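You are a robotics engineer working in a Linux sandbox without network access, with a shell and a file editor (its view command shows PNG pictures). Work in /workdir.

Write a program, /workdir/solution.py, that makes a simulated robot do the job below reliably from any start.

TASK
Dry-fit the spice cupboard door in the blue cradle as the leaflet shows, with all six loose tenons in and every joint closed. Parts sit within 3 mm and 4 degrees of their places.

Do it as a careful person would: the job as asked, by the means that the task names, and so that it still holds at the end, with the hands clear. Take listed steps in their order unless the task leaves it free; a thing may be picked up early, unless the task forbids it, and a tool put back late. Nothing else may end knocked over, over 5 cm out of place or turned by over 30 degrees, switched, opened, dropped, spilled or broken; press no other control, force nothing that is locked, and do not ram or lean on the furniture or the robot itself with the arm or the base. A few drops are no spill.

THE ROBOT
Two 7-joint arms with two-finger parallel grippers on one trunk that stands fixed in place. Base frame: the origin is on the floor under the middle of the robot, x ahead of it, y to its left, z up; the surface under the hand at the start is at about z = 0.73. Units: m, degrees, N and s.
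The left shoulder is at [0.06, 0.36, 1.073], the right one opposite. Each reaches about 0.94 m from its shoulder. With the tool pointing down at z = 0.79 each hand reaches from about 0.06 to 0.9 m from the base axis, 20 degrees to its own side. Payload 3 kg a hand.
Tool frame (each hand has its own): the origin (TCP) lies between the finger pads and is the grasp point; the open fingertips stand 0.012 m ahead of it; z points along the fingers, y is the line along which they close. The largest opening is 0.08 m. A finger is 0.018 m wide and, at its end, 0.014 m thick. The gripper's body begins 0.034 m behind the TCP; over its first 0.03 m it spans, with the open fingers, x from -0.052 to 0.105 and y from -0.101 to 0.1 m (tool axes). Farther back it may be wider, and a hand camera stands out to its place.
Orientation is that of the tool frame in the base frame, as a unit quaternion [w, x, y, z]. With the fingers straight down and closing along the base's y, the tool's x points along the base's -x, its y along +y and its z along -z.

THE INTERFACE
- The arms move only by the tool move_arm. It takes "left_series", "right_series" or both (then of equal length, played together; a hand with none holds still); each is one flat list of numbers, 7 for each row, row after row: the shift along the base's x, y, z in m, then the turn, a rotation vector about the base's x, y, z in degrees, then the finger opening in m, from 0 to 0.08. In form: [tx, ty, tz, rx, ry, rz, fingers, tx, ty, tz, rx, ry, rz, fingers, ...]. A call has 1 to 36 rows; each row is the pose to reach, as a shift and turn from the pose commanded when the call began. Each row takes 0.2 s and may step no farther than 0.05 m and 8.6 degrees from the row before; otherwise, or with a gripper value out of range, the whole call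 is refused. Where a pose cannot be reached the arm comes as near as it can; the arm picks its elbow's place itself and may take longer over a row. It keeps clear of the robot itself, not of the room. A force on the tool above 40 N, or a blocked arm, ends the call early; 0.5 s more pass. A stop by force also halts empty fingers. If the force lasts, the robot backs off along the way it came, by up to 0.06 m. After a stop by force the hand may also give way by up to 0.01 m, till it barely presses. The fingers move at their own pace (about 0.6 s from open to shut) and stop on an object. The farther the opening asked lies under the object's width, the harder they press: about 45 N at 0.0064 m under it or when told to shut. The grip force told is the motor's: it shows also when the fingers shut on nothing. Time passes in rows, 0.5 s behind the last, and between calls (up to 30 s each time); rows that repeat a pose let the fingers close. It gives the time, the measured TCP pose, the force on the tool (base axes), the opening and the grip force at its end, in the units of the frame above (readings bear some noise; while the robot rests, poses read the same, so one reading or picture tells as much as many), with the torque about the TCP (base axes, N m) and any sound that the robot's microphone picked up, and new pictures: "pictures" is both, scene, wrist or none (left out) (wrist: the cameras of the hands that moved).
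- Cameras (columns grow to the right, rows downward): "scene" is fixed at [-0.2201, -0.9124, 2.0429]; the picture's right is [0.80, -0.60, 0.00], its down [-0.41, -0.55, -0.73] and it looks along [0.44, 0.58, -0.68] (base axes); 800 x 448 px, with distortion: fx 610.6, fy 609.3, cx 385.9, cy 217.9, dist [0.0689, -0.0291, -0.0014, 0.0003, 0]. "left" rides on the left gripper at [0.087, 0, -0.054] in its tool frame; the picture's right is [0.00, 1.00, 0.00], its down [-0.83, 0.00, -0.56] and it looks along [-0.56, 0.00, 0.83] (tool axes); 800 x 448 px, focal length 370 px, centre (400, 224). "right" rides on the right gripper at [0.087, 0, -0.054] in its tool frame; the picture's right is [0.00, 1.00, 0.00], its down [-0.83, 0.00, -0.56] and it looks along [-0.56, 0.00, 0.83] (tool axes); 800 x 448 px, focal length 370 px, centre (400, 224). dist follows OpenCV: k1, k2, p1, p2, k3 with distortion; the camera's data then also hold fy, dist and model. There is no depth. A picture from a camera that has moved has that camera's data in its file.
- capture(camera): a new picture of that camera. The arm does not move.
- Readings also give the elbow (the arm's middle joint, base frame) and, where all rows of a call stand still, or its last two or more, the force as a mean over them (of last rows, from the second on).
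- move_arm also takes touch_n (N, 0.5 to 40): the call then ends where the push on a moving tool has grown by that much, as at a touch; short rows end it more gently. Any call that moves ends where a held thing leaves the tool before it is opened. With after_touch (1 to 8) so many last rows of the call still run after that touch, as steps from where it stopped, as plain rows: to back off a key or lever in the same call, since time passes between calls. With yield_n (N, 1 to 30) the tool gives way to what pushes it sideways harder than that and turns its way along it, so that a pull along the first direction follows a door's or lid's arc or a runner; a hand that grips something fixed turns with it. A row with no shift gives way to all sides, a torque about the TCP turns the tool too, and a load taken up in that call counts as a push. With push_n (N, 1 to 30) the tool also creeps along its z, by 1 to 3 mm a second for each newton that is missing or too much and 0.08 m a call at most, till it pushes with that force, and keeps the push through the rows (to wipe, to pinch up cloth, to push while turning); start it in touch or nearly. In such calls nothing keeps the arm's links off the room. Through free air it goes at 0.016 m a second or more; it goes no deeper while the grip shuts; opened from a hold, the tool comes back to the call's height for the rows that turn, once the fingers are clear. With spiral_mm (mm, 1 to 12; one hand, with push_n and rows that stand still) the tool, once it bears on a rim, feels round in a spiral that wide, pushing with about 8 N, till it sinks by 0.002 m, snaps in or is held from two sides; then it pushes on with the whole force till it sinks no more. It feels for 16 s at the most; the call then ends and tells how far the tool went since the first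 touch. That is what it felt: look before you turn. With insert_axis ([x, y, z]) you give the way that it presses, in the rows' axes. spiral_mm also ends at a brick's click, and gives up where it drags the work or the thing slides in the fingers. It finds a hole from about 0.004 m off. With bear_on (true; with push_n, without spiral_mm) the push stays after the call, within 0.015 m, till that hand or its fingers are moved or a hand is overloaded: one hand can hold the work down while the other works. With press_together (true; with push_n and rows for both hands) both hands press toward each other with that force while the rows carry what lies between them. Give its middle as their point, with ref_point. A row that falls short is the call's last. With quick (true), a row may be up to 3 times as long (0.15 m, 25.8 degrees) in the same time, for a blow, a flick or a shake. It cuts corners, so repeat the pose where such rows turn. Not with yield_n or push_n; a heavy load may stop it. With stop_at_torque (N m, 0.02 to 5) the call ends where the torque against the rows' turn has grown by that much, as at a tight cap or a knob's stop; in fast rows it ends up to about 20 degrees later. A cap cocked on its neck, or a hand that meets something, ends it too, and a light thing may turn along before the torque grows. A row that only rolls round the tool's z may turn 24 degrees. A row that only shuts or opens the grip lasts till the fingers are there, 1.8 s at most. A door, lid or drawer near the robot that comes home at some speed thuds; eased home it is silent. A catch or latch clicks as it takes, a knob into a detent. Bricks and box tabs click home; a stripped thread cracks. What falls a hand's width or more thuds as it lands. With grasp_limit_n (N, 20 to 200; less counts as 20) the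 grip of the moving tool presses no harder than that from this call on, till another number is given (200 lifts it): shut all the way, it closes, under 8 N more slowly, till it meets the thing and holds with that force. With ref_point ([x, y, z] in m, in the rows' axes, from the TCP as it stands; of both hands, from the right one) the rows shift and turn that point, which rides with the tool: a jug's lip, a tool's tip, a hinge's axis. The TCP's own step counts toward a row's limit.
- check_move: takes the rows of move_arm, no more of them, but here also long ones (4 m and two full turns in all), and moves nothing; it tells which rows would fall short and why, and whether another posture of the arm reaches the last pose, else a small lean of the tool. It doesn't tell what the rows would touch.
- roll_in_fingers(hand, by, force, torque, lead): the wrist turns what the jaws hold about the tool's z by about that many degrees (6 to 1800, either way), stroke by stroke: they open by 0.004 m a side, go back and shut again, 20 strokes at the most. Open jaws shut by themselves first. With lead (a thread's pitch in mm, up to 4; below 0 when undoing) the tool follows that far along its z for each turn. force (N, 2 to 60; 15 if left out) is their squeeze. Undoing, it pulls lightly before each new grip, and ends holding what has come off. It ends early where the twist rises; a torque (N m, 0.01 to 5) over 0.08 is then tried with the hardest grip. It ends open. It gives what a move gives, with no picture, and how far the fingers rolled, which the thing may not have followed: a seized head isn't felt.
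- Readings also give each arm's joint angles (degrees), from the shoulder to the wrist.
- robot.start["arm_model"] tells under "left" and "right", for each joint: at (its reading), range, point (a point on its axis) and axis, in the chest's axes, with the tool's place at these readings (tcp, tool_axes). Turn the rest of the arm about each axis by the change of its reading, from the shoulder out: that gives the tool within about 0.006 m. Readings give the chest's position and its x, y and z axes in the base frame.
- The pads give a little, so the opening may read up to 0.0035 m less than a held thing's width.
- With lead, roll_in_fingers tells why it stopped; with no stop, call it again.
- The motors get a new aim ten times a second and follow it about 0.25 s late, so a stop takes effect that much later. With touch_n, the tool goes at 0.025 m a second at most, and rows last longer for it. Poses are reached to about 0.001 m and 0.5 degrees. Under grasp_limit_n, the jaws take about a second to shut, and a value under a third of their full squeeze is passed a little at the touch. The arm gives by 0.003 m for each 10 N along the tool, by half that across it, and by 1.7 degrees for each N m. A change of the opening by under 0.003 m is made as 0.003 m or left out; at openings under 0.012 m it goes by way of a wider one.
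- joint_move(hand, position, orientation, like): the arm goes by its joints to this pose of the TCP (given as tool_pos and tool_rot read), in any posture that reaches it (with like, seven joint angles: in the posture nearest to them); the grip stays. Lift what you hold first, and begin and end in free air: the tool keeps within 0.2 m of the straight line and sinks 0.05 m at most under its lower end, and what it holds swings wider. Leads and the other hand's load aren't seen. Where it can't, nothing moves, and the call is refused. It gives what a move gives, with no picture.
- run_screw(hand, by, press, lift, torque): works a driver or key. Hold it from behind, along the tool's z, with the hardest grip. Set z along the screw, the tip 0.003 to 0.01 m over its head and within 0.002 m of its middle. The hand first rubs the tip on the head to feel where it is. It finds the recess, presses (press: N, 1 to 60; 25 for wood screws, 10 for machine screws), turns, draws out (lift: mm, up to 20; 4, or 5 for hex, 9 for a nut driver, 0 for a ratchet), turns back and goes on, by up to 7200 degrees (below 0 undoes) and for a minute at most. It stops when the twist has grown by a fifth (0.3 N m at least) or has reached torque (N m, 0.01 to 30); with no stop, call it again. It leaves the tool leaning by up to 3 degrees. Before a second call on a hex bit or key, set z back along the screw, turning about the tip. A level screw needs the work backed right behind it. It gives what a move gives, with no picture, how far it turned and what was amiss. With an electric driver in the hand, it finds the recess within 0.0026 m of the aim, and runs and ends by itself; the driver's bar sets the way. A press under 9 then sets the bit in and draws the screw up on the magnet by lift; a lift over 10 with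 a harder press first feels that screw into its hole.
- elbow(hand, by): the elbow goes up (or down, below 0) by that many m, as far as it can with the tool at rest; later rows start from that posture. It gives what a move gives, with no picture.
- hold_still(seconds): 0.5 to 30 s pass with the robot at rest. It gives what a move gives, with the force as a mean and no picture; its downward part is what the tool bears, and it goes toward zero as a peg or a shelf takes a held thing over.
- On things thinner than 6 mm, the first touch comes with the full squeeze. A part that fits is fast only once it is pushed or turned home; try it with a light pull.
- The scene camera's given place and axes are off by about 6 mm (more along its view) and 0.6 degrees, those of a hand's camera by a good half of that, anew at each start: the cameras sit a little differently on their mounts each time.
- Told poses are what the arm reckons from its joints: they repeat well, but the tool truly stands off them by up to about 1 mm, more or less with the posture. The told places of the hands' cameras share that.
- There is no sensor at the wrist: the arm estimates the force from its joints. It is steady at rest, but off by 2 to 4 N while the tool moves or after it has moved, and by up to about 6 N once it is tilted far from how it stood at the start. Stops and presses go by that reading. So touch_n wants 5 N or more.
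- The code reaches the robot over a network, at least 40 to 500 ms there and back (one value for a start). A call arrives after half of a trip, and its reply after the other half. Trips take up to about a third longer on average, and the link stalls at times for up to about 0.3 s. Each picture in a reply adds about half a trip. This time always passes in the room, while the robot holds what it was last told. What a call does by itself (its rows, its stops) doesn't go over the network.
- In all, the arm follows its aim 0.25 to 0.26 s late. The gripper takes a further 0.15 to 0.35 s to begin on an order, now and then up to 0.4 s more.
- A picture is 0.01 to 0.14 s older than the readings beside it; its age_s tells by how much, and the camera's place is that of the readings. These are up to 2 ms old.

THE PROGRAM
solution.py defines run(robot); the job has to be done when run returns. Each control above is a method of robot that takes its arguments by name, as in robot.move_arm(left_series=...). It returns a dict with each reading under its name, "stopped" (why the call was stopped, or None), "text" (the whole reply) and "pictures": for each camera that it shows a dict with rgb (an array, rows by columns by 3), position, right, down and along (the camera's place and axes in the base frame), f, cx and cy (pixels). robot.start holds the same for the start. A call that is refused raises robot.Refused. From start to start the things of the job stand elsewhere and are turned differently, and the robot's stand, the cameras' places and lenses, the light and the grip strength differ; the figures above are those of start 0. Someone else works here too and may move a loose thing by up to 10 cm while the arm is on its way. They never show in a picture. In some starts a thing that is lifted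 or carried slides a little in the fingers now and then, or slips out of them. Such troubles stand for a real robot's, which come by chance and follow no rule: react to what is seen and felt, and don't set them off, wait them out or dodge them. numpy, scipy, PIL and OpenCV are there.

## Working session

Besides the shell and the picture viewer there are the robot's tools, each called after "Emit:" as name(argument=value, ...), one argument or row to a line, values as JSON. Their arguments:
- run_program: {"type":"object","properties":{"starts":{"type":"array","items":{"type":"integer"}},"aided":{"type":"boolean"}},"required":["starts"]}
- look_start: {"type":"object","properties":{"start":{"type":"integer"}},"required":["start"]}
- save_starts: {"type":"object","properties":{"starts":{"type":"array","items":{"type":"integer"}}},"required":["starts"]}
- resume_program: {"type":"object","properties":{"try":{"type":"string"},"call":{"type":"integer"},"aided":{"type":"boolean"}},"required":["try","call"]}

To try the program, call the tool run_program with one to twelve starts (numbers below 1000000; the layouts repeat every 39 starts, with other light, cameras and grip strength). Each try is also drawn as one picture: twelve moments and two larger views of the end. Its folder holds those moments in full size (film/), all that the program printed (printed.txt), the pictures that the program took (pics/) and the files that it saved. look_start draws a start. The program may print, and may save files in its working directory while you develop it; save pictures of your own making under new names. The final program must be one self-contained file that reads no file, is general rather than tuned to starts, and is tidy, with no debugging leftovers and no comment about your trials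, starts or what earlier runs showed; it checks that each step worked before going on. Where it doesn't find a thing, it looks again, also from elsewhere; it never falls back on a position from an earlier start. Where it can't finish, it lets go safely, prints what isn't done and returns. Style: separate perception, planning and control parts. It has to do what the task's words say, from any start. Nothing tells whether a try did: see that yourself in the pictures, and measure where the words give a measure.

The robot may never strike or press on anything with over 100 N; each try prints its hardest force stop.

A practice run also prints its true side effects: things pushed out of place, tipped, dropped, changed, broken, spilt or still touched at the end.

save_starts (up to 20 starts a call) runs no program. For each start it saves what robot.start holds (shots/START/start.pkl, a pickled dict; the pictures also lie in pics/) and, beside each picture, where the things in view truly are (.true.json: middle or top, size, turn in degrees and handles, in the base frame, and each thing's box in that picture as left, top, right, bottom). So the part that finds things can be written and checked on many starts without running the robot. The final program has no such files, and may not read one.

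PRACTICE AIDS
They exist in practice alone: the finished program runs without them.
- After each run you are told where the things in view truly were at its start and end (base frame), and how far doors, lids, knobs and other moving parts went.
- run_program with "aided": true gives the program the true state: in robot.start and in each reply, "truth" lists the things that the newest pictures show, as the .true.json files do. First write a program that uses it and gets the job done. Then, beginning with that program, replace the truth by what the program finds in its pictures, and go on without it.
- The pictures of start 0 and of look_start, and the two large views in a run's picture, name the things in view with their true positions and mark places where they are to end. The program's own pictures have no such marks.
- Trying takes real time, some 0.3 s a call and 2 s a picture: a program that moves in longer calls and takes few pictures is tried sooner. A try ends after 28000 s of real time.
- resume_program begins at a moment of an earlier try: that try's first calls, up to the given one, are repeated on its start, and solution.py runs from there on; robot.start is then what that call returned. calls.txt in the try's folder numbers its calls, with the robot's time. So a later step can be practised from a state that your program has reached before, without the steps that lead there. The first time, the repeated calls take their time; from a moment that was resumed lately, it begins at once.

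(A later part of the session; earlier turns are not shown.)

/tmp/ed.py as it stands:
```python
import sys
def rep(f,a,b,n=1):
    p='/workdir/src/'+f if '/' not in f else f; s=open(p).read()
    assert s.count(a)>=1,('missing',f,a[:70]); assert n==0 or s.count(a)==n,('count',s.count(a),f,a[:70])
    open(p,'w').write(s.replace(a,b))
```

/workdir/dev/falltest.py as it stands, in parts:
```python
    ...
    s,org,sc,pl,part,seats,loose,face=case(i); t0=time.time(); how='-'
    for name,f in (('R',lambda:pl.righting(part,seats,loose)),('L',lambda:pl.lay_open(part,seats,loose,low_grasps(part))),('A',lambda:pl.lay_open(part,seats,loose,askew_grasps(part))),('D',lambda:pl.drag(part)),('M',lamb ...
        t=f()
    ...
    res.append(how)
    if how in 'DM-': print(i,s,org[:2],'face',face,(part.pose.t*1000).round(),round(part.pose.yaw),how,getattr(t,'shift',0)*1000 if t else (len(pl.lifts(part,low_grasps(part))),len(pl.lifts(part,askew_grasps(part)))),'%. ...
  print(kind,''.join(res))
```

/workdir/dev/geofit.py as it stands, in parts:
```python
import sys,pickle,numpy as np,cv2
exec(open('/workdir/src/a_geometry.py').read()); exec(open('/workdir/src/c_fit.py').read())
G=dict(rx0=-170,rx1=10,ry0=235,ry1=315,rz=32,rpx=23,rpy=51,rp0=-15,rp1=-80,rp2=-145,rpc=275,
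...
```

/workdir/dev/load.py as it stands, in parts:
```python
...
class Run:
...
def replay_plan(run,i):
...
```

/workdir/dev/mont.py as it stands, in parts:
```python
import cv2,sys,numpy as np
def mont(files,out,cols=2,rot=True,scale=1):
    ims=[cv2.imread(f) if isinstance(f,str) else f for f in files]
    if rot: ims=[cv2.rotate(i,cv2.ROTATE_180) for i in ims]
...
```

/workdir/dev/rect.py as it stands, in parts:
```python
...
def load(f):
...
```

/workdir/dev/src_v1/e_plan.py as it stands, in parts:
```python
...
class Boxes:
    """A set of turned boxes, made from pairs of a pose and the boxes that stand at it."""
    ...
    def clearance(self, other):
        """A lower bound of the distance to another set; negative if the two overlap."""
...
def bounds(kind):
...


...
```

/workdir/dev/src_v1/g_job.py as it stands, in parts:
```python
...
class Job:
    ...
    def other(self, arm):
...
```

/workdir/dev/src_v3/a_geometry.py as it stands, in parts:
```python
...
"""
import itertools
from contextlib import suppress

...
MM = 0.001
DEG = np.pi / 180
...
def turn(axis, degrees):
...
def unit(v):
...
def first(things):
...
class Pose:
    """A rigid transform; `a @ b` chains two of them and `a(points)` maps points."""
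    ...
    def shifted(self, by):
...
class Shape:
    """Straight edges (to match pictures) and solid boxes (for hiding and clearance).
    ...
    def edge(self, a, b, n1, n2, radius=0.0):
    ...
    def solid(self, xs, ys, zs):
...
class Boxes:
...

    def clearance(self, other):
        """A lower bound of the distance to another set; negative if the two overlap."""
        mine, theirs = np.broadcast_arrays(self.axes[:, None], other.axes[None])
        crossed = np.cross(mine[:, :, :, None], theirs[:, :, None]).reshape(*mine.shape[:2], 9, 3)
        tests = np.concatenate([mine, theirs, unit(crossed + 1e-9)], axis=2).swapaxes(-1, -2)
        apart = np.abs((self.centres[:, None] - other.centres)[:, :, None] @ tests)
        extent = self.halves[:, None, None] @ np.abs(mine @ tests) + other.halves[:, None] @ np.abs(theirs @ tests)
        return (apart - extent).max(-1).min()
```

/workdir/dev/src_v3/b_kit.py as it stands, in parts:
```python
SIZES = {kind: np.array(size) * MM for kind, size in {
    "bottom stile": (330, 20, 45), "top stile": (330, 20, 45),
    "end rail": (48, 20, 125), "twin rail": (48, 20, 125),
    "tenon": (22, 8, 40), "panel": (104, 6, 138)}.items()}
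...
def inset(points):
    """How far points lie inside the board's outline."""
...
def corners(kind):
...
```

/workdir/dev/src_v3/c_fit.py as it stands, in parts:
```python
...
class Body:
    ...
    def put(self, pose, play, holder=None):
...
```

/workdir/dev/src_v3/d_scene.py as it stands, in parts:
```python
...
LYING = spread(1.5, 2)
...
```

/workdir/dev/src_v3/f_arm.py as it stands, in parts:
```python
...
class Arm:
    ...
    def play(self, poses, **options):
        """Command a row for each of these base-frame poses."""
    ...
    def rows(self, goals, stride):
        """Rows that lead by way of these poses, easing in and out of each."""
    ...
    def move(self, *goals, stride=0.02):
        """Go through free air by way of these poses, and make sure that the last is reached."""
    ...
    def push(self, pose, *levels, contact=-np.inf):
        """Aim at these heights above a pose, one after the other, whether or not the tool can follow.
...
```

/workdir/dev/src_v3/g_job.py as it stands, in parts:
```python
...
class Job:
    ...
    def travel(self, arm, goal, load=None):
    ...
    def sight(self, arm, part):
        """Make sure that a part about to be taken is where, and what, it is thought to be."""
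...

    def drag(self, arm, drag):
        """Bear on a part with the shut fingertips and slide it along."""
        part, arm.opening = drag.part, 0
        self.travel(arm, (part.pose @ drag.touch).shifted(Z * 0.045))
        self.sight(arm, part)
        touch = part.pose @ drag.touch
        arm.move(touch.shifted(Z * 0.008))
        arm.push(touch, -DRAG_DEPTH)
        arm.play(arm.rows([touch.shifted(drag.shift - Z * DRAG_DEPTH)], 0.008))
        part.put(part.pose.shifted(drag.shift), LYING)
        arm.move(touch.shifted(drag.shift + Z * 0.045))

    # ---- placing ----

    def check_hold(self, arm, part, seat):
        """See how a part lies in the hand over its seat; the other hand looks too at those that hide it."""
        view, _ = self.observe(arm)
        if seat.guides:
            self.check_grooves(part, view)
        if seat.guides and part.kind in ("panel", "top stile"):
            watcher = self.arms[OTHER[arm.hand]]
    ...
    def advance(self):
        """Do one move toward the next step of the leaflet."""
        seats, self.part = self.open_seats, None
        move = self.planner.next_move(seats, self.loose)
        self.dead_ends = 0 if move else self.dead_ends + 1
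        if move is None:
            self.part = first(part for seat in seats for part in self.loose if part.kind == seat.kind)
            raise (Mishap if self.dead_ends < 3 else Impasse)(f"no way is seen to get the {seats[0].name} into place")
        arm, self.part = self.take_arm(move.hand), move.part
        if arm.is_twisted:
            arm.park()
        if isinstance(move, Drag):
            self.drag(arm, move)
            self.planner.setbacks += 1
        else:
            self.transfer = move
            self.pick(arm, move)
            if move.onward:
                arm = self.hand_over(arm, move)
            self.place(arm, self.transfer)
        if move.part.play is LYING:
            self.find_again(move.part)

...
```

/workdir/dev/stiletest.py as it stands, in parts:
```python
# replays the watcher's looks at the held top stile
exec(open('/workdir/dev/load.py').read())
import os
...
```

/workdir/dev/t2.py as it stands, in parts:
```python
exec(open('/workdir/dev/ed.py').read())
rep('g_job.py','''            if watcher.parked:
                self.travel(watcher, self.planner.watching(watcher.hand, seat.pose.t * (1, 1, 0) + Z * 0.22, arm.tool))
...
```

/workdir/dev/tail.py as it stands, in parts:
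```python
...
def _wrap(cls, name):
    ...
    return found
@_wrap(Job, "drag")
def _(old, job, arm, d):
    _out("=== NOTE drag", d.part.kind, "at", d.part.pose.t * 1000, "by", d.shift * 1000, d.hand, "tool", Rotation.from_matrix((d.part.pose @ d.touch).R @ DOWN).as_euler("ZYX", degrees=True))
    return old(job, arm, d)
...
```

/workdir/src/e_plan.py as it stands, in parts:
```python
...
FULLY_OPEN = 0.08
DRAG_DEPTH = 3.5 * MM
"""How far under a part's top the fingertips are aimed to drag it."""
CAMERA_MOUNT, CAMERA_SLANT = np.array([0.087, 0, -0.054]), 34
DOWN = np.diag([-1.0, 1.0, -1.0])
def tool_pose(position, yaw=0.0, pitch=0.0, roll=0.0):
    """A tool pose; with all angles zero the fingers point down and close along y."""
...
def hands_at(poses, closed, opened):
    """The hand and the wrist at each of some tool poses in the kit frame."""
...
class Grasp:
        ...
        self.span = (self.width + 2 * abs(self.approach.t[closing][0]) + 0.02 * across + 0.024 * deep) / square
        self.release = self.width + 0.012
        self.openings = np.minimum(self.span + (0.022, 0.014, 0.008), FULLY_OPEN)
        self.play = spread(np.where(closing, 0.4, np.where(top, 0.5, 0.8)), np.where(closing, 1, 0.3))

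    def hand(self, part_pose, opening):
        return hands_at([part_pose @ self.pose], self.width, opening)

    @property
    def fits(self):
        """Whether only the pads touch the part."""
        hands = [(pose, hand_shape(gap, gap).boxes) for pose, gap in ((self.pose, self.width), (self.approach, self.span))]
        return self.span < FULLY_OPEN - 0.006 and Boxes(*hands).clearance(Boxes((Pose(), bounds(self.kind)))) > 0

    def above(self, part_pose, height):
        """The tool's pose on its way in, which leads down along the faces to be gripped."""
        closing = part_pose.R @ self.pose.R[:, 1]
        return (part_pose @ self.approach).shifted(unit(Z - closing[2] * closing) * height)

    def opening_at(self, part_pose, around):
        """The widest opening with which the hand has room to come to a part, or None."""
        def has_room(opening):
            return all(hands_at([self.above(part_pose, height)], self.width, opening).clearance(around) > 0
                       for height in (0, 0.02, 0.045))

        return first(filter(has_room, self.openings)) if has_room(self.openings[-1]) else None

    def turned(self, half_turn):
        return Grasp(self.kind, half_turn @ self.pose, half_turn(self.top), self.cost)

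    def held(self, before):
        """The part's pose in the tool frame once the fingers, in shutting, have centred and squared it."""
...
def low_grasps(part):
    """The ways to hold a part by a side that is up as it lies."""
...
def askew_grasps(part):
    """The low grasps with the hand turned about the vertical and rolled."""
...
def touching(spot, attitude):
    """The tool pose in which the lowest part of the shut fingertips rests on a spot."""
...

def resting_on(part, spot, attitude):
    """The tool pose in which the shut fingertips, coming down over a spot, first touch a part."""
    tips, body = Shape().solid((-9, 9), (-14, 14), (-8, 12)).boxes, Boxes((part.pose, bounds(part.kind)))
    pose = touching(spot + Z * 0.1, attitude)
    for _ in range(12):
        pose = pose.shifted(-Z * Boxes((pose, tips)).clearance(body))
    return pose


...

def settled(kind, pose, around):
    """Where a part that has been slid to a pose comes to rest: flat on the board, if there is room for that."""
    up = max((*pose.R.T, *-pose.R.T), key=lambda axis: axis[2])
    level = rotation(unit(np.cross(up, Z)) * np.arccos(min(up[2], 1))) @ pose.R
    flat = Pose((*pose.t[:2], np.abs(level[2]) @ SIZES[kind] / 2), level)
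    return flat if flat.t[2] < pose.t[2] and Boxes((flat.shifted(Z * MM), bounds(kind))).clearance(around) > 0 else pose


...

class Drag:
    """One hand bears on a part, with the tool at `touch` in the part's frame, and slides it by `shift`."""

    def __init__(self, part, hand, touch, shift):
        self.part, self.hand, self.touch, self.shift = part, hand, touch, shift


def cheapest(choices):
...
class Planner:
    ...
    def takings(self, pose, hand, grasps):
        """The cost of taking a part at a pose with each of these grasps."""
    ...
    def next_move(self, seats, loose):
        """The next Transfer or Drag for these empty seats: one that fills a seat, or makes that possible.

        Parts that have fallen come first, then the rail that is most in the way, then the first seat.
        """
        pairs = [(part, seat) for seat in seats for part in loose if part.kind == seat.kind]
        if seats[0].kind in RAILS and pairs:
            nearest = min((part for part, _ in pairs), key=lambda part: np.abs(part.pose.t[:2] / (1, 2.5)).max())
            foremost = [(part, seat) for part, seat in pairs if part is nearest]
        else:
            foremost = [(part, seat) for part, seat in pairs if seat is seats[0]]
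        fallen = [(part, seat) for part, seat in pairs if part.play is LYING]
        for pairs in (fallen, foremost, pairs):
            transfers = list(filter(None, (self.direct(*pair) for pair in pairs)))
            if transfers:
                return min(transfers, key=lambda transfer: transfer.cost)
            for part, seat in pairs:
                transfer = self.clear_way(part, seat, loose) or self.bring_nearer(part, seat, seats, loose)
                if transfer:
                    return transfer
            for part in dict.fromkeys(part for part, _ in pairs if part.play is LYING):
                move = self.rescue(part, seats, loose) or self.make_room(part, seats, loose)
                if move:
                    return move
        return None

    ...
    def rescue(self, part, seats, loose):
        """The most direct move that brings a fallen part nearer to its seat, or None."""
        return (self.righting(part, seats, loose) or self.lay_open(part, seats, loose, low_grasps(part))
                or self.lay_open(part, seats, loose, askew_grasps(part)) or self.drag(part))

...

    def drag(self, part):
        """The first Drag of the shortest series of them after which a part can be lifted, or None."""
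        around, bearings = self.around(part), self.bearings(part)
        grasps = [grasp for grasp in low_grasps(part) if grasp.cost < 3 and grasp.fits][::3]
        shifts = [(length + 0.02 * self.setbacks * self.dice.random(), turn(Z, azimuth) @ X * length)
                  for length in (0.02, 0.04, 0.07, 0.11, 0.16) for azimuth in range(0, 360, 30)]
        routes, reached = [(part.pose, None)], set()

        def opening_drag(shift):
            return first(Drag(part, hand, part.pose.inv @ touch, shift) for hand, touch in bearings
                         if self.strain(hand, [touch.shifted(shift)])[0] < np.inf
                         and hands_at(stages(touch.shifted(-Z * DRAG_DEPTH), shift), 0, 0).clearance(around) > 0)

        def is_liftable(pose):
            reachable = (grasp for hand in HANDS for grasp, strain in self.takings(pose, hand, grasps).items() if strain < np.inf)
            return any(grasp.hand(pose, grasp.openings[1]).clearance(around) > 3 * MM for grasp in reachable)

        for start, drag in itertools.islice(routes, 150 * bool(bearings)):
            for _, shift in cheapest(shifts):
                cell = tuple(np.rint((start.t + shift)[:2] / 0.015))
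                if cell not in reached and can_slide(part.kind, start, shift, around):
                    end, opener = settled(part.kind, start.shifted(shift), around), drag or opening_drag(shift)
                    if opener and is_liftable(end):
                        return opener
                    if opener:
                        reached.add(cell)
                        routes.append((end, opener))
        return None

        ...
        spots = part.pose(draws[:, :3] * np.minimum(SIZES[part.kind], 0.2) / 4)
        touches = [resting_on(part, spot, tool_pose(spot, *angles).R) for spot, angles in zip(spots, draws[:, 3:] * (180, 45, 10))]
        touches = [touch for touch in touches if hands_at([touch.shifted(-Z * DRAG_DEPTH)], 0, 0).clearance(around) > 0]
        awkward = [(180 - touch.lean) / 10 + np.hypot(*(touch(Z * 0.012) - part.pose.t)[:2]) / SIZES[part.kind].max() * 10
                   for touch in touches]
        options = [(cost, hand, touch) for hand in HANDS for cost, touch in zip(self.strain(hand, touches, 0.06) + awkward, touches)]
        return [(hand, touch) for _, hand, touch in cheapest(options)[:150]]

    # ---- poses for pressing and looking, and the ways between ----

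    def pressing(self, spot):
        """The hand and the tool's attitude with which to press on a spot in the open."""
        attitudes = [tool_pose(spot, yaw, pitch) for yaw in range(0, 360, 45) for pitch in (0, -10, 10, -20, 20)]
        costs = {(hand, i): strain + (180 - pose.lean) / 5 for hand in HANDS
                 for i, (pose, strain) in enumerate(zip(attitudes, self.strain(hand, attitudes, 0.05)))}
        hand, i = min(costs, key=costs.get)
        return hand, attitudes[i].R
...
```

Emit:
resume_program(
  try="019_start197",
  call=246,
  aided=true,
)

```text
start 197: the program ran to its end; ended at 837 s after 105 calls; force stops 1, the hardest at 40 N; side effects: none; picture: runs/020_start197/film.png
truly, at the start (base frame, m): grooved stile middle [0.545, 0.06, 0.765], turned -90.0 degrees; grooved stile middle [0.615, 0.06, 0.765], turned -90.0 degrees; end rail middle [0.686, 0.424, 0.801], turned -158.0 degrees; twin groove rail middle [0.795, 0.385, 0.801], turned -144.0 degrees; end rail middle [0.551, 0.406, 0.801], turned 89.0 degrees; painted door panel middle [0.722, -0.23, 0.812], turned -90.0 degrees; painted door panel middle [0.782, -0.23, 0.812], turned -90.0 degrees; loose tenon middle [0.555, -0.185, 0.763], turned -90.0 degrees; loose tenon middle [0.555, -0.232, 0.763], turned -90.0 degrees; loose tenon middle [0.555, -0.279, 0.763], turned -90.0 degrees; loose tenon middle [0.61, -0.185, 0.763], turned -90.0 degrees; loose tenon middle [0.61, -0.232, 0.763], turned -90.0 degrees; loose tenon middle [0.61, -0.279, 0.763], turned -90.0 degrees; door kit board middle [0.675, 0.06, 0.75], turned -90.0 degrees; door cradle middle [0.735, 0.06, 0.757], turned -90.0 degrees
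truly, at the end (base frame, m): grooved stile middle [0.735, 0.061, 0.773], turned -90.0 degrees; grooved stile middle [0.545, 0.059, 0.765], turned -90.0 degrees; end rail middle [0.735, 0.202, 0.858], turned -90.0 degrees; twin groove rail middle [0.664, 0.126, 0.758], turned -180.0 degrees; end rail middle [0.735, -0.079, 0.858], turned 90.0 degrees; painted door panel middle [0.782, -0.23, 0.812], turned -90.0 degrees; loose tenon middle [0.735, 0.061, 0.795], turned -90.0 degrees; loose tenon middle [0.61, -0.185, 0.763], turned -90.0 degrees; loose tenon middle [0.61, -0.232, 0.763], turned -90.0 degrees; loose tenon middle [0.61, -0.279, 0.763], turned -90.0 degrees
truly, parts that move: way bar (green end pushed in: it drives in; red: o slides from -5 (shut) to 5 (open) mm: 5 at the start, 5 to 5 on the way, 5 at the end
Trying anew: no way is seen to get the middle rail into place.
Trying anew: no way is seen to get the middle rail into place.
Not done: no way is seen to get the middle rail into place; the middle rail isn't fitted; the left panel isn't fitted; the right panel isn't fitted; the upper left tenon isn't fitted; the upper middle tenon isn't fitted; the upper right tenon isn't fitted; the top stile isn't fitted.
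```

```bash
cd /workdir; grep -n "NOTE\|MISHAP\|search\|===\|push" runs/020_start197/log.txt | cut -c1-230 | head -24; python3 - <<'EOF'
import pickle,numpy as np
np.set_printoptions(precision=1,suppress=True)
L=pickle.load(open('/workdir/runs/020_start197/log.pkl','rb'))
for i,(n,kw,r) in enumerate(L['calls'][:10]):
    print(i+1,len(kw.get('left_series',[]))//7,(np.array(r['left_tool_pos'])-L['origin'])*1000,r['left_contact_force'],r['left_finger_gap'],[( (np.array(t['centre'])-L['origin'])*1000,t['yaw'],t['tilt']) for t in r.get('truth',[]) if 'twin' in t['name']])
EOF
```

```text
1:  0 NOTE planning 8s 
3:  1 === NOTE drag twin rail at [-76.4  90.8  20.5] by [  -0. -160.    0.] left tool [-13.7  -2.1   2.7]
10:  5    push -3.5 -> -1.6 off [ 0.4 -0.2] F[-1.8, -1.2, 5.6] at [-72.   92.5]
29: 22 search 7 views 9s [('twin rail', [-71.0, 65.0, 19.0], 0, 90, ' err[-0.2 -0.6  0.1] yaw+0 tilt90')] missing []
30: 22 NOTE planning 13s 
31: 22 === end rail at [-49.  364.7  62.9] -> left rail [  0.  141.  119.5] by left tool [-157.7    0.2    0.3] grasp [ 0.   0.  48.5] open 42/20/20 cost 0.6  clock 590.5 real 571
55: 35    push 12.5 -> 12.6 off [0.3 0. ] F[-1.8, -0.7, 0.0] at [ -0.1 141.9]
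57: 36    push -3.0 -> 1.8 off [-0. -0.] F[-2.0, -1.0, 9.1] at [ -0.1 141.9]
59: 37    push -4.8 -> 1.8 off [-0.1 -0.1] F[-1.6, 0.6, 9.8] at [ -0.1 141.9]
61: 38    push -6.4 -> 1.8 off [-0.3 -0. ] F[-1.3, -1.1, 13.1] at [ -0.1 141.9]
63: 39    push 1.3 -> 1.8 off [ 0.1 -0. ] F[-1.0, -0.5, 3.4] at [ -0.1 141.9]
70: 43    push -3.0 -> 1.1 off [-0.1  0.6] F[1.4, -1.8, 9.0] at [ -0.1 142. ]
72: 44    push -6.0 -> 1.0 off [-0.5  0.6] F[2.2, -1.5, 13.8] at [ -0.1 142. ]
74: 45    push -7.6 -> 1.0 off [-0.3  0.6] F[1.5, -1.2, 17.0] at [ -0.1 142. ]
76: 46    push 0.5 -> 1.1 off [-0.2  0.5] F[1.6, -1.2, 4.6] at [ -0.1 142. ]
83: 49 NOTE planning 11s 
84: 49 === end rail at [-184.5  346.2   63. ] -> right rail [   0.  -141.   119.5] by left tool [-89.1 -10.   -0.1] grasp [ 0.   0.  49.9] open 42/20/20 cost 2.5  clock 655.2 real 651
108: 62    push 12.5 -> 13.1 off [ 0.2 -0.2] F[-1.4, 0.0, 1.5] at [   0.3 -139.9]
110: 63    push -3.0 -> 0.8 off [-0.4  0.1] F[-1.7, -0.7, 7.6] at [   0.3 -139.9]
112: 64    push 0.3 -> 0.8 off [-0.2  0.1] F[-1.1, -0.4, 3.7] at [   0.3 -139.9]
119: 68    push -3.0 -> 0.4 off [-0.4 -0.1] F[0.0, -2.7, 7.1] at [   0.4 -146.7]
121: 69    push -6.8 -> 0.3 off [-0.4 -0.3] F[-0.3, -2.7, 12.9] at [   0.4 -146.7]
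123: 70    push -8.9 -> 0.3 off [-0.8 -0.2] F[0.3, -4.5, 15.4] at [   0.4 -146.7]
125: 71    push -10.2 -> 0.2 off [-0.9  0.1] F[0.5, -4.3, 17.3] at [   0.4 -146.7]
1 0 [-187.6  -24.9  209. ] [-0.5, -0.4, 1.1] 0.0796 [(array([-77.,  91.,  20.]), -177.0, 90)]
2 17 [-71.1  92.4  94.3] [0.1, 0.9, 2.8] 0.0 [(array([-77.,  91.,  20.]), -177.0, 90)]
3 1 [-71.2  92.5  94.4] [0.3, 1.0, 2.8] 0.0 [(array([-77.,  91.,  20.]), -177.0, 90)]
4 4 [-72.1  92.9  57.7] [-0.5, -1.5, 2.4] 0.0 [(array([-77.,  91.,  20.]), -177.0, 90)]
5 3 [-71.5  92.9  48. ] [-1.8, -1.2, 5.6] 0.0 [(array([-76.,  91.,  20.]), -178.0, 90)]
6 22 [-72.  -67.1  46.4] [0.2, -0.6, 0.8] 0.0 [(array([-71.,  66.,  19.]), -180.0, 90)]
7 5 [-71.9 -66.9  94.5] [0.5, -0.6, -2.0] 0.0 [(array([-71.,  66.,  19.]), -180.0, 90)]
8 24 [-59.6 -82.6 229.3] [-0.1, -1.5, 2.2] 0.0801 [(array([-71.,  66.,  19.]), -180.0, 90)]
9 15 [-50.4 -94.  229.6] [-1.1, 1.1, 1.0] 0.0801 [(array([-71.,  66.,  19.]), -180.0, 90)]
10 1 [-50.5 -94.1 229.6] [-1.1, 0.9, 1.4] 0.0801 [(array([-71.,  66.,  19.]), -180.0, 90)]
```

```bash
cd /workdir && ls runs/020_start197/pics | grep png | head -12 | tr '\n' ' '; python3 - <<'EOF'
import glob,cv2,numpy as np
F=sorted(glob.glob('/workdir/runs/020_start197/pics/*.png'),key=lambda f:int(f.split('/')[-1].split('_')[0]))
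print(len(F))
F=[f for f in F if '000_' not in f]
i=[k for k,f in enumerate(F)]
import pickle
L=pickle.load(open('/workdir/runs/020_start197/log.pkl','rb')); n=sum(1 for c in L['calls'] if c[2]['pictures']); F=F[-n:]
ims=[cv2.imread(f) for f in F[:8]]
cv2.imwrite('/workdir/v/a.png',np.vstack([np.hstack(ims[k:k+2]) for k in (0,2,4)]))
EOF
```

```text
286_left.png 290_left.png 297_left.png 299_left.png 302_left.png 304_left.png 306_left.png 308_left.png 310_left.png 314_left.png 316_left.png 321_left.png 31
```

View /workdir/v/a.png

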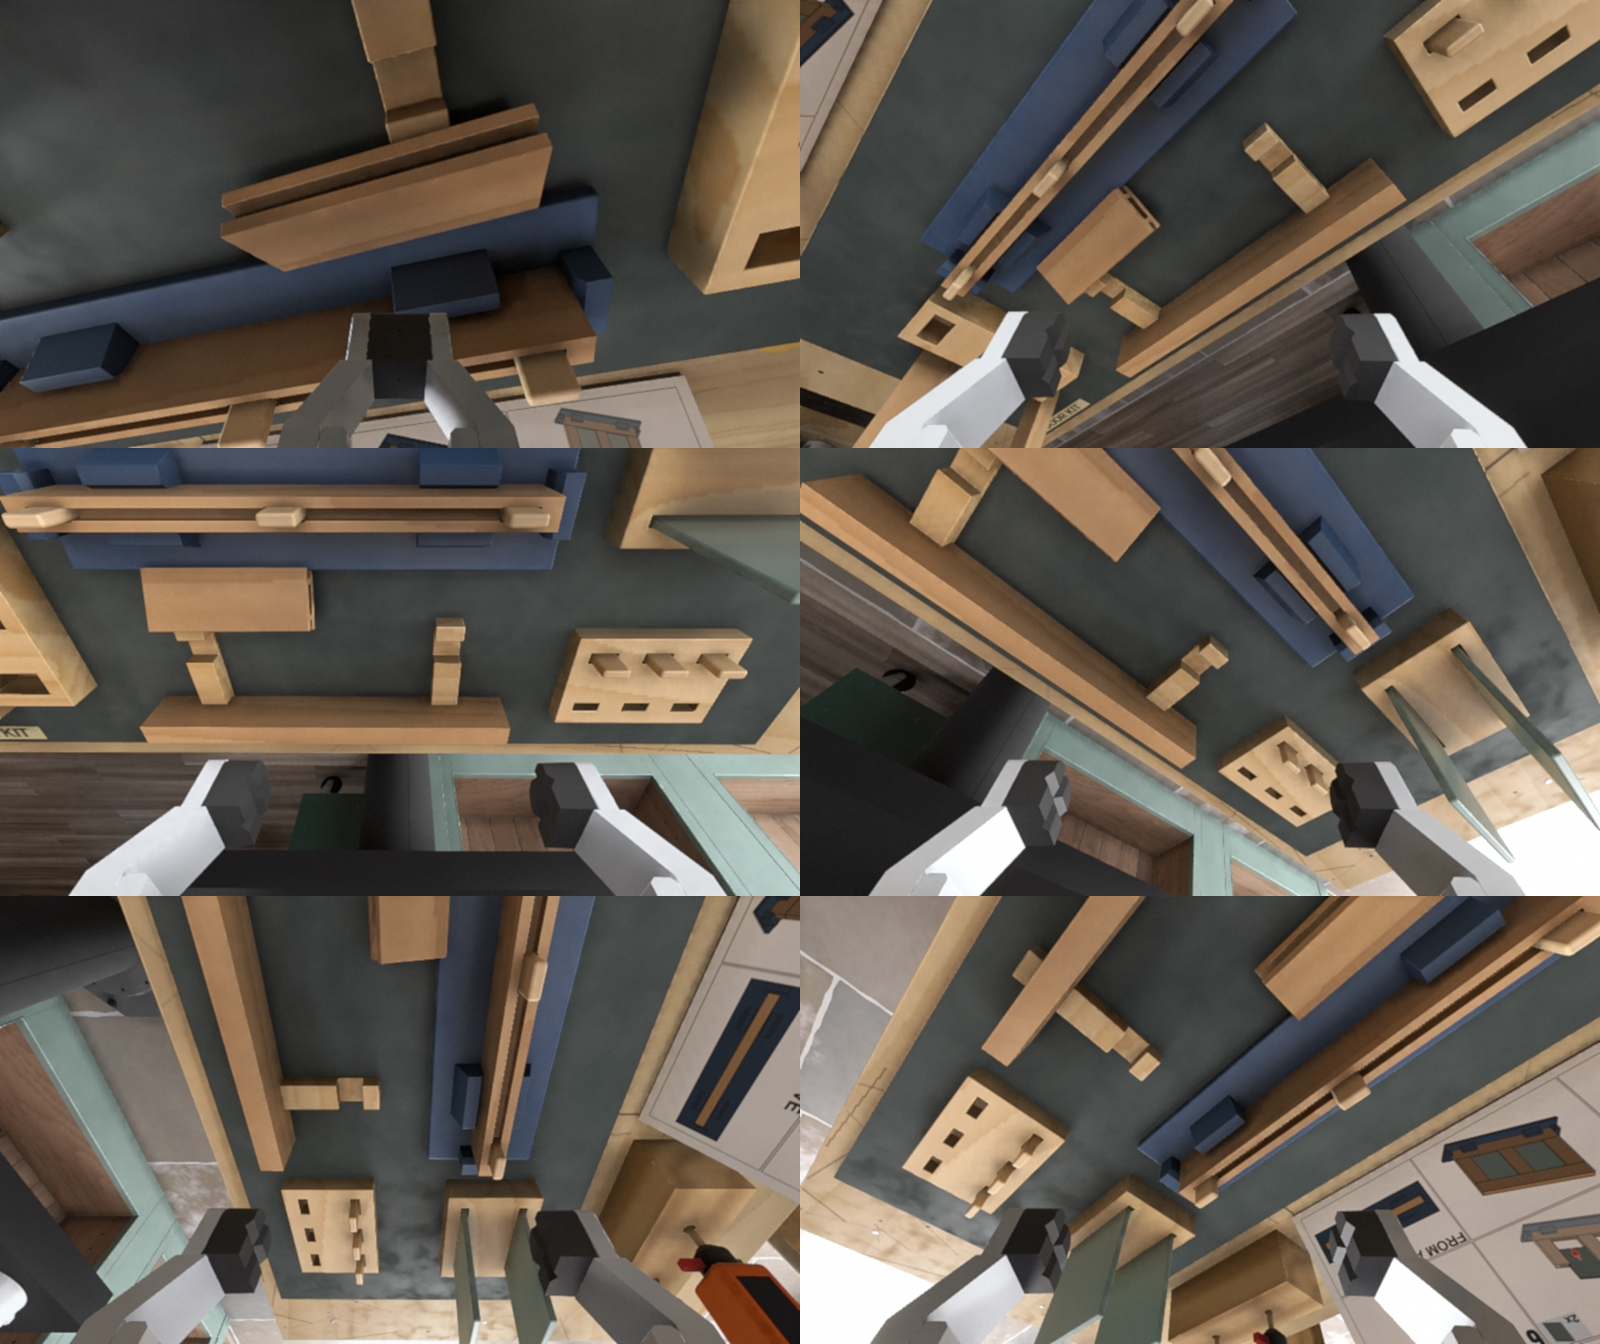

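```bash
cd /workdir && python3 - <<'EOF'
exec(open('/workdir/dev/ed.py').read())
s=open('/workdir/src/e_plan.py').read()
a=s.index('    def drag(self, part):'); b=s.index('    # ---- poses for pressing and looking')
s=s[:a]+'''    def sliding(self, part):
        """The first Slide of a short series after which a part can be lifted, or None; a push rather than a drag."""
        lengthways = max(part.pose.R.T * SIZES[part.kind][:, None] * (1, 1, 0), key=np.linalg.norm)
        headings = [turn(Z, azimuth) @ unit(lengthways) for azimuth in range(0, 360, 30)]
        pushes = [self.usable(part, pushing_poses(part, heading)) if i % 3 == 0 else [] for i, heading in enumerate(headings)]
        return (self.route(part, headings, pushes)
                or self.route(part, headings, [self.usable(part, dragging_poses(part, self.dice))] * len(headings)))

    def usable(self, part, poses):
        """Pairs of a hand and one of these tool poses at a part, where it has room; the best first."""
        around = self.around(part)
        poses = [pose for pose in poses if hands_at([pose, pose.shifted(Z * 0.03)], 0, 0).clearance(around) > 0]
        offsets = [np.hypot(*(pose(Z * 0.012) - part.pose.t)[:2]) / SIZES[part.kind].max() for pose in poses]
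        awkward = [(180 - pose.lean) / 10 + 10 * offset + 100 * pose.t[2] for pose, offset in zip(poses, offsets)]
        options = [(cost, hand, pose) for hand in HANDS for cost, pose in zip(self.strain(hand, poses, 0.06) + awkward, poses)]
        return [(hand, pose) for _, hand, pose in cheapest(options)[:150]]

    def route(self, part, headings, starts):
        """The first Slide of the shortest series that frees a part, from the `starts` for each heading; or None."""
        around, grasps = self.around(part), [grasp for grasp in low_grasps(part) if grasp.cost < 3 and grasp.fits][::3]
        moves = cheapest((length + 0.02 * self.setbacks * self.dice.random(), heading * length, options)
                         for heading, options in zip(headings, starts) for length in (0.025, 0.045, 0.07, 0.11, 0.16))

        def slide_by(shift, options):
            return first(Slide(part, hand, part.pose.inv @ start, shift) for hand, start in options
                         if self.strain(hand, [start.shifted(shift)])[0] < np.inf
                         and hands_at(stages(start, shift), 0, 0).clearance(around) > 0)

        def is_liftable(pose):
            return any(strain < np.inf and grasp.hand(pose, grasp.openings[1]).clearance(around) > 3 * MM
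                       for hand in HANDS for grasp, strain in self.takings(pose, hand, grasps).items())

        routes, reached = [(part.pose, None)], set()
        for pose, opener in itertools.islice(routes, 150):
            for _, shift, options in moves:
                cell = tuple(np.rint((pose.t + shift)[:2] / 0.015))
                slide = cell not in reached and can_slide(part.kind, pose, shift, around) and (opener or slide_by(shift, options))
                if slide:
                    reached.add(cell)
                    routes.append((settled(part.kind, pose.shifted(shift), around), slide))
                    if is_liftable(routes[-1][0]):
                        return slide
        return None

'''+s[b:]
a=s.index('def resting_on('); b=s.index('def settled(')
s=s[:a]+'''def contact(part, pose, direction):
    """The tool pose in which the shut fingertips, coming along a direction toward a pose, touch a part; or None."""
    tips, body = Shape().solid((-9, 9), (-14, 14), (-8, 12)).boxes, Boxes((part.pose, bounds(part.kind)))
    pose = pose.shifted(-direction * 0.2)
    for _ in range(12):
        distance = Boxes((pose, tips)).clearance(body)
        if distance < 0.2 * MM:
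            return pose
        pose = pose.shifted(direction * distance)
    return None


def pushing_poses(part, heading):
    """Tool poses in which the shut fingertips stand just behind a part, to push it along a heading."""
    heights, azimuth = part.pose(corners(part.kind))[:, 2], np.arctan2(heading[1], heading[0]) / DEG
    for yaw, pitch, roll, height in itertools.product(range(0, 360, 90), range(-45, 46, 15), (0, -15, 15),
                                                      np.linspace(heights.min() + 2 * MM, heights.max() - 5 * MM, 4)):
        spot = np.r_[part.pose.t[:2], height]
        pose = contact(part, touching(spot, tool_pose(spot, azimuth + yaw, pitch, roll).R), heading)
        pose = pose and pose.shifted(-heading * RUN_UP)
        if pose and hands_at([pose, pose.shifted(Z * 0.015)], 0, 0).clearance(Boxes((part.pose, bounds(part.kind)))) > 0:
            yield pose


def dragging_poses(part, dice):
    """Tool poses in which the shut fingertips bear on a part from above."""
    for place, angles in dice.uniform(-1, 1, (2500, 2, 3)):
        spot = part.pose(place * np.minimum(SIZES[part.kind], 0.2) / 4)
        pose = contact(part, touching(spot, tool_pose(spot, *angles * (180, 45, 10)).R), -Z)
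        if pose:
            yield pose.shifted(-Z * DRAG_DEPTH)


def stages(pose, shift):
    return [pose.shifted(shift * share) for share in np.linspace(0.125, 1, 8)]


def can_slide(kind, pose, shift, around):
    """Whether nothing stands in the way of a part that is slid along, and it keeps away from the board's edge."""
    core = bounds(kind) - np.sign(bounds(kind)) * 2 * MM
    return (inset(pose.t + shift) >= min(inset(pose.t), 0.02)
            and Boxes(*[(stage, core) for stage in stages(pose, shift)]).clearance(around) > 0)


'''+s[b:]
open('/workdir/src/e_plan.py','w').write(s)
rep('e_plan.py','''DRAG_DEPTH = 3.5 * MM
"""How far under a part's top the fingertips are aimed to drag it."""''','''DRAG_DEPTH, RUN_UP = 3.5 * MM, 6 * MM
"""How far under a part's top the fingertips are aimed to drag it, and how far behind it they begin to push."""''')
rep('e_plan.py','''class Drag:
    """One hand bears on a part, with the tool at `touch` in the part's frame, and slides it by `shift`."""

    def __init__(self, part, hand, touch, shift):
        self.part, self.hand, self.touch, self.shift = part, hand, touch, shift''','''class Slide:
    """One hand pushes or drags a part: the tool goes from `start`, in the part's frame, along a `shift`."""

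    def __init__(self, part, hand, start, shift):
        self.part, self.hand, self.start, self.shift = part, hand, start, shift''')
rep('e_plan.py','or self.drag(part))','or self.sliding(part))')
rep('e_plan.py','The next Transfer or Drag for','The next Transfer or Slide for')
s=open('/workdir/src/g_job.py').read()
a=s.index('    def drag(self, arm, drag):'); b=s.index('    # ---- placing ----')
s=s[:a]+'''    def slide(self, arm, slide):
        """Push or drag a part along with the shut fingertips, till it sticks at the farthest."""
        part, arm.opening = slide.part, 0
        self.travel(arm, (part.pose @ slide.start).shifted(Z * 0.045))
        self.sight(arm, part)
        start = part.pose @ slide.start
        arm.move(start.shifted(Z * 0.02))
        arm.push(start, 0)
        arm.play(arm.rows([start.shifted(slide.shift)], 0.005), touch_n=15)
        part.put(part.pose.shifted(slide.shift), LYING)
        arm.move(start.shifted(slide.shift + Z * 0.045))

'''+s[b:]
open('/workdir/src/g_job.py','w').write(s)
rep('g_job.py','''        if isinstance(move, Drag):
            self.drag(arm, move)''','''        if isinstance(move, Slide):
            self.slide(arm, move)''')
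rep('/workdir/dev/tail.py','@_wrap(Job, "drag")','@_wrap(Job, "slide")')
rep('/workdir/dev/tail.py','''d.hand, "tool", Rotation.from_matrix((d.part.pose @ d.touch).R @ DOWN)''','''d.hand, "from", (d.part.pose @ d.start).t * 1000, "tool", Rotation.from_matrix((d.part.pose @ d.start).R @ DOWN)''')
rep('/workdir/dev/falltest.py','pl.drag(part)','pl.sliding(part)')
rep('/workdir/dev/falltest.py',"getattr(t,'shift',0)*1000 if t","(getattr(t,'shift',0)*1000,(part.pose@t.start).t*1000-part.pose.t*1000 if how=='D' else 0) if t")
EOF
cat > dev/t4.py <<'EOF'
exec(open('/workdir/dev/load.py').read())
for name,calls in (('019_start197',(213,246)),('020_start197',(22,49,90))):
  R=Run(name) if name[2]=='9' else types.SimpleNamespace(log=pickle.load(open('/workdir/runs/'+name+'/log.pkl','rb')))
  for i,p in enumerate(R.log['plans']):
    if p['call'] not in calls and not (name[1]=='2' and i==3): continue
    sc,pl,seats,loose=replay_plan(R,i)
    part=[p for p in loose if p.kind=='twin rail'][0]
    t0=time.time(); t=pl.sliding(part); print(p['call'],part.pose.t*1000,t and (t.shift*1000,t.hand,(part.pose@t.start).t*1000,Rotation.from_matrix((part.pose @ t.start).R @ DOWN).as_euler("ZYX", degrees=True)),'%.0fs'%(time.time()-t0))
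EOF
export OMP_NUM_THREADS=1 OPENBLAS_NUM_THREADS=1; python3 dev/t4.py  & python3 dev/falltest.py rail 40; wait
```

```text
1 18 [0.73 0.01] face 0 [-89. -40.  24.] 100 D (array([  4.2 , -24.64,   0.  ]), array([-8.37, 82.26, 32.92])) 6s
13 34 [ 0.79 -0.04] face 0 [-89.  61.  24.] -97 D (array([ 3.2 , 24.79,  0.  ]), array([ -5.02, -82.54,  32.92])) 5s
17 28 [0.58 0.11] face 1 [38. -8. 22.] 2 D (array([-1.09, 24.98,  0.  ]), array([  3.59, -82.42,   8.33])) 8s
213 [-76.8   91.01  20.52] None 5s
246 [-76.44  90.79  20.51] None 5s
22 [-71.22  65.42  19.08] (array([   0.56, -160.  ,    0.  ]), 'left', array([-71.51, 147.95,  34.69]), array([0.2, 0. , 0. ])) 3s
49 [-71.18  65.55  19.62] None 7s
75 [-71.51  65.55  19.37] None 8s
23 1 [0.73 0.06] face 1 [54. 10. 22.] 175 D (array([ 2.25, 24.9 ,  0.  ]), array([ -1.87, -82.67,  18.92])) 5s
37 6 [0.68 0.06] face 1 [ -57. -106.   22.] 7 D (array([  5.66, -44.64,   0.  ]), array([-10.38,  81.84,   4.  ])) 8s
rail RDRRRRRRRRRRRDRRRDRRRRRDRRARRRRRRARRRDRR
```

```bash
cd /workdir && cat > dev/t5.py <<'EOF'
exec(open('/workdir/dev/load.py').read())
R=Run('019_start197')
i=[i for i,p in enumerate(R.log['plans']) if p['call']==246][0]
sc,pl,seats,loose=replay_plan(R,i)
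part=[p for p in loose if p.kind=='twin rail'][0]
old=settled; ends=[]
def settled(*a):
    r=old(*a); ends.append(r.t*1000); return r
t=pl.sliding(part)
print(len(ends)); print(np.round(ends[:60]).astype(int).tolist())
print(np.round(ends[-20:]).astype(int).tolist())
gs=[g for g in low_grasps(part) if g.cost<3 and g.fits]; print(len(gs),{(tuple(g.top),g.width) for g in gs[::3]})
around=pl.around(part)
for xy in ((-130,0),(-120,0),(-110,0)):
    p=old(part.kind,Pose((*np.array(xy)*MM,0.02),part.pose.R),around); print(p.t,np.round(sorted(g.hand(p,g.openings[1]).clearance(around)*1000 for g in gs)[-5:],1))
EOF
export OMP_NUM_THREADS=1 OPENBLAS_NUM_THREADS=1; python3 dev/t5.py
```

```text
16
[[-75, 66, 21], [-78, 116, 21], [-79, 136, 21], [-81, 161, 21], [-76, 91, 21], [-78, 111, 21], [-75, 71, 21], [-81, 156, 21], [-75, 66, 21], [-78, 116, 21], [-79, 136, 21], [-81, 161, 21], [-76, 91, 21], [-78, 111, 21], [-75, 71, 21], [-81, 156, 21]]
[[-75, 66, 21], [-78, 116, 21], [-79, 136, 21], [-81, 161, 21], [-76, 91, 21], [-78, 111, 21], [-75, 71, 21], [-81, 156, 21], [-75, 66, 21], [-78, 116, 21], [-79, 136, 21], [-81, 161, 21], [-76, 91, 21], [-78, 111, 21], [-75, 71, 21], [-81, 156, 21]]
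122 {((np.float64(-0.0), np.float64(-1.0), np.float64(-0.0)), np.float64(0.048))}
[-0.13  0.    0.01] [-10.8 -10.7 -10.7 -10.7 -10.7]
[-0.12  0.    0.01] [-4.1 -3.  -3.  -1.9 -1.9]
[-0.11  0.    0.01] [-6.  -6.  -6.  -5.1 -5.1]
```

```bash
cd /workdir && python3 - <<'EOF'
exec(open('/workdir/dev/ed.py').read())
s=open('/workdir/src/a_geometry.py').read()
a=s.index('    def clearance(self, other):')
s=s[:a]+'''    @property
    def extents(self):
        return (self.halves[:, None] @ np.abs(self.axes))[:, 0]

    def clearance(self, other):
        """A lower bound of the distance to another set; negative if the two overlap."""
        between = self.centres[:, None] - other.centres
        gaps = (np.abs(between) - self.extents[:, None] - other.extents).max(-1)
        i, j = np.nonzero(gaps < max(gaps.min(), 0) + 0.045)
        mine, theirs = self.axes[i], other.axes[j]
        crossed = np.cross(mine[:, :, None], theirs[:, None]).reshape(-1, 9, 3)
        tests = np.concatenate([mine, theirs, unit(crossed + 1e-9)], axis=1).swapaxes(1, 2)
        extent = self.halves[i, None] @ np.abs(mine @ tests) + other.halves[j, None] @ np.abs(theirs @ tests)
        gaps[i, j] = (np.abs(between[i, j, None] @ tests) - extent).max((1, 2))
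        return gaps.min()
'''
open('/workdir/src/a_geometry.py','w').write(s)
rep('e_plan.py','''        lengthways = max(part.pose.R.T * SIZES[part.kind][:, None] * (1, 1, 0), key=np.linalg.norm)
        headings = [turn(Z, azimuth) @ unit(lengthways) for azimuth in range(0, 360, 30)]
''','''        x, y, _ = max(part.pose.R.T * SIZES[part.kind][:, None] * (1, 1, 0), key=np.linalg.norm)
        skew = (np.arctan2(y, x) / DEG + 45) % 90 - 45
        headings = [turn(Z, azimuth + skew * (abs(skew) > 12)) @ X for azimuth in range(0, 360, 30)]
''')
rep('e_plan.py','''        around, grasps = self.around(part), [grasp for grasp in low_grasps(part) if grasp.cost < 3 and grasp.fits][::3]
''','''        around, kinds = self.around(part), (list(low_grasps(part)), list(askew_grasps(part)))
        grasps = [grasp for some in kinds for grasp in self.dice.permutation(some)[:80] if grasp.fits]
''')
rep('e_plan.py','''            return any(strain < np.inf and grasp.hand(pose, grasp.openings[1]).clearance(around) > 3 * MM
''','''            return any(strain < np.inf and grasp.opening_at(pose, around)
''')
EOF
export OMP_NUM_THREADS=1 OPENBLAS_NUM_THREADS=1; python3 dev/t4.py  & (python3 dev/falltest.py rail 40;  python3 dev/falltest.py tenon 40); wait
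```

```text
1 18 [0.73 0.01] face 0 [-89. -40.  24.] 100 D (array([ 0., 25.,  0.]), array([ -0.  , -83.29,  17.33])) 4s
213 [-76.8   91.01  20.52] (array([  -0., -160.,    0.]), 'left', array([-76.8 , 174.23,  36.56]), array([-0.,  0.,  0.])) 2s
246 [-76.44  90.79  20.51] (array([  -0., -160.,    0.]), 'left', array([-76.44, 173.95,  36.94]), array([-0.,  0., -0.])) 3s
22 [-71.22  65.42  19.08] (array([ 0., 25.,  0.]), 'left', array([-71.22, -17.11,  34.69]), array([-0.,  0.,  0.])) 2s
49 [-71.18  65.55  19.62] (array([ -0., -45.,   0.]), 'left', array([-71.18, 148.15,  35.28]), array([-0.,  0., -0.])) 2s
75 [-71.51  65.55  19.37] (array([ 0., 25.,  0.]), 'left', array([-71.51, -17.  ,  34.98]), array([-0.,  0.,  0.])) 2s
13 34 [ 0.79 -0.04] face 0 [-89.  61.  24.] -97 D (array([ -0., -25.,   0.]), array([ 0.  , 83.27, 17.33])) 4s
17 28 [0.58 0.11] face 1 [38. -8. 22.] 2 D (array([ 0., 25.,  0.]), array([ -0.  , -83.07,   8.33])) 4s
23 1 [0.73 0.06] face 1 [54. 10. 22.] 175 D (array([ 0., 25.,  0.]), array([  5.59, -84.41,   5.92])) 3s
37 6 [0.68 0.06] face 1 [ -57. -106.   22.] 7 - (0, 0) 14s
rail RDRRRRRRRRRRRDRRRDRRRRRDRRARRRRRRARRR-RR
25 19 [0.64 0.01] face 1 [-37.  46.  16.] -76 - (0, 0) 22s
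29 36 [0.58 0.11] face 1 [ -96. -172.    4.] 137 D (array([ -5.67, -24.35,   0.  ]), array([12.43, -0.91, 13.45])) 9s
33 34 [ 0.79 -0.04] face 1 [-162. -155.    4.] -164 D (array([-24.09,  -6.68,   0.  ]), array([ 0.09, -2.48, 12.88])) 8s
tenon RLLARRRRRLRRRRARLLARRARLL-LAADARRDRARRLR
```

```bash
cd /workdir && python3 - <<'EOF'
exec(open('/workdir/dev/ed.py').read())
s=open('/workdir/src/e_plan.py').read()
a=s.index('    def sliding(self, part):'); b=s.index('    # ---- poses for pressing and looking')
s=s[:a]+'''    def sliding(self, part):
        """The first Slide of the easiest series of them after which a part can be lifted, or None."""
        around, kinds = self.around(part), (list(low_grasps(part)), list(askew_grasps(part)))
        grasps = [grasp for some in kinds for grasp in self.dice.permutation(some)[:80] if grasp.fits]
        moves = [(effort + 0.3 * self.setbacks * self.dice.random(), shift, starts)
                 for effort, shift, starts in sliding_moves(part, self.dice)]

        @functools.cache
        def usable(pose, starts):
            starts = [start.shifted(pose.t - part.pose.t) for start in starts]
            roomy = (start for start in starts if hands_at([start], 0, 0).clearance(around) > 0)
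            return list(itertools.islice(((hand, start) for start in roomy for hand in HANDS
                                          if self.strain(hand, [start], 0.06)[0] < np.inf), 40))

        def slide_from(pose, shift, starts):
            return first(Slide(part, hand, pose.inv @ start, shift) for hand, start in usable(pose, starts)
                         if self.strain(hand, [start.shifted(shift)])[0] < np.inf
                         and hands_at([start.shifted(Z * 0.03), *stages(start, shift)], 0, 0).clearance(around) > 0)

        def is_liftable(pose):
            return any(strain < np.inf and grasp.opening_at(pose, around)
                       for hand in HANDS for grasp, strain in self.takings(pose, hand, grasps).items())

        queue, reached = [(effort, part.pose, None, *move) for effort, *move in moves], set()
        while queue and len(reached) < 120:
            queue.sort(key=lambda option: -option[0])
            cost, pose, opener, shift, starts = queue.pop()
            cell = tuple(np.rint((pose.t + shift)[:2] / 0.02))
            slide = cell not in reached and can_slide(part.kind, pose, shift, around) and slide_from(pose, shift, starts)
            if slide:
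                pose, opener = settled(part.kind, pose.shifted(shift), around), opener or slide
                if is_liftable(pose):
                    return opener
                reached.add(cell)
                queue += [(cost + effort, pose, opener, *move) for effort, *move in moves]
        return None

'''+s[b:]
open('/workdir/src/e_plan.py','w').write(s)
rep('e_plan.py','''def stages(pose, shift):''','''def sliding_moves(part, dice):
    """The ways to slide a part: the effort, the shift, and the tool poses to start from, the squarest first.

    It can be pushed along and across its length, and dragged, less surely, in any direction.
    """
    def ranked(poses):
        return tuple(sorted(poses, key=lambda pose: (180 - pose.lean) / 10 + 100 * pose.t[2]
                            + 10 * np.hypot(*(pose(Z * 0.012) - part.pose.t)[:2]) / SIZES[part.kind].max()))

    x, y, _ = max(part.pose.R.T * SIZES[part.kind][:, None] * (1, 1, 0), key=np.linalg.norm)
    skew = (np.arctan2(y, x) / DEG + 45) % 90 - 45
    headings = [turn(Z, azimuth + skew * (abs(skew) > 12)) @ X for azimuth in range(0, 360, 30)]
    drags = ranked(dragging_poses(part, dice))
    ways = [(1, heading, ranked(pushing_poses(part, heading))) for heading in headings[::3]]
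    ways += [(2.5, heading, drags) for heading in headings]
    return [(effort + 3 * length, heading * length, starts)
            for effort, heading, starts in ways for length in (0.025, 0.045, 0.07, 0.11, 0.16)]


def stages(pose, shift):''')
rep('e_plan.py','(2500, 2, 3)','(1500, 2, 3)')
rep('a_geometry.py','import itertools\n','import functools\nimport itertools\n')
EOF
export OMP_NUM_THREADS=1 OPENBLAS_NUM_THREADS=1; python3 dev/t4.py  & (python3 dev/falltest.py rail 40;  python3 dev/falltest.py tenon 40); wait
```

```text
1 18 [0.73 0.01] face 0 [-89. -40.  24.] 100 D (array([ -0., -45.,   0.]), array([ 0.  , 83.29, 17.33])) 5s
13 34 [ 0.79 -0.04] face 0 [-89.  61.  24.] -97 D (array([ 21.65, -12.5 ,   0.  ]), array([ 2.8 ,  1.93, 33.08])) 5s
213 [-76.8   91.01  20.52] (array([  -0., -160.,    0.]), 'left', array([-76.8 , 174.23,  36.56]), array([-0.,  0.,  0.])) 3s
246 [-76.44  90.79  20.51] (array([ -0., -70.,   0.]), 'left', array([-76.44, 173.95,  36.94]), array([-0.,  0., -0.])) 3s
22 [-71.22  65.42  19.08] (array([ -0., -45.,   0.]), 'left', array([-71.22, 147.97,  34.69]), array([-0.,  0., -0.])) 3s
49 [-71.18  65.55  19.62] (array([ -0., -45.,   0.]), 'left', array([-71.18, 148.15,  35.28]), array([-0.,  0., -0.])) 3s
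75 [-71.51  65.55  19.37] (array([ -0., -45.,   0.]), 'left', array([-71.51, 148.14,  34.98]), array([-0.,  0.,  0.])) 3s
17 28 [0.58 0.11] face 1 [38. -8. 22.] 2 D (array([ 35.  , -60.62,   0.  ]), array([ 0.12,  2.13, 19.09])) 5s
23 1 [0.73 0.06] face 1 [54. 10. 22.] 175 - (0, 0) 36s
37 6 [0.68 0.06] face 1 [ -57. -106.   22.] 7 - (0, 0) 10s
rail RDRRRRRRRRRRRDRRRDRRRRR-RRARRRRRRARRR-RR
25 19 [0.64 0.01] face 1 [-37.  46.  16.] -76 - (0, 0) 20s
29 36 [0.58 0.11] face 1 [ -96. -172.    4.] 137 D (array([  31.94, -105.26,    0.  ]), array([16.58,  1.38, 14.23])) 7s
33 34 [ 0.79 -0.04] face 1 [-162. -155.    4.] -164 D (array([ 17.83, -17.52,   0.  ]), array([ 3.28, -5.09, 15.72])) 6s
tenon RLLARRRRRLRRRRARLLARRARLL-LAADARRDRARRLR
```

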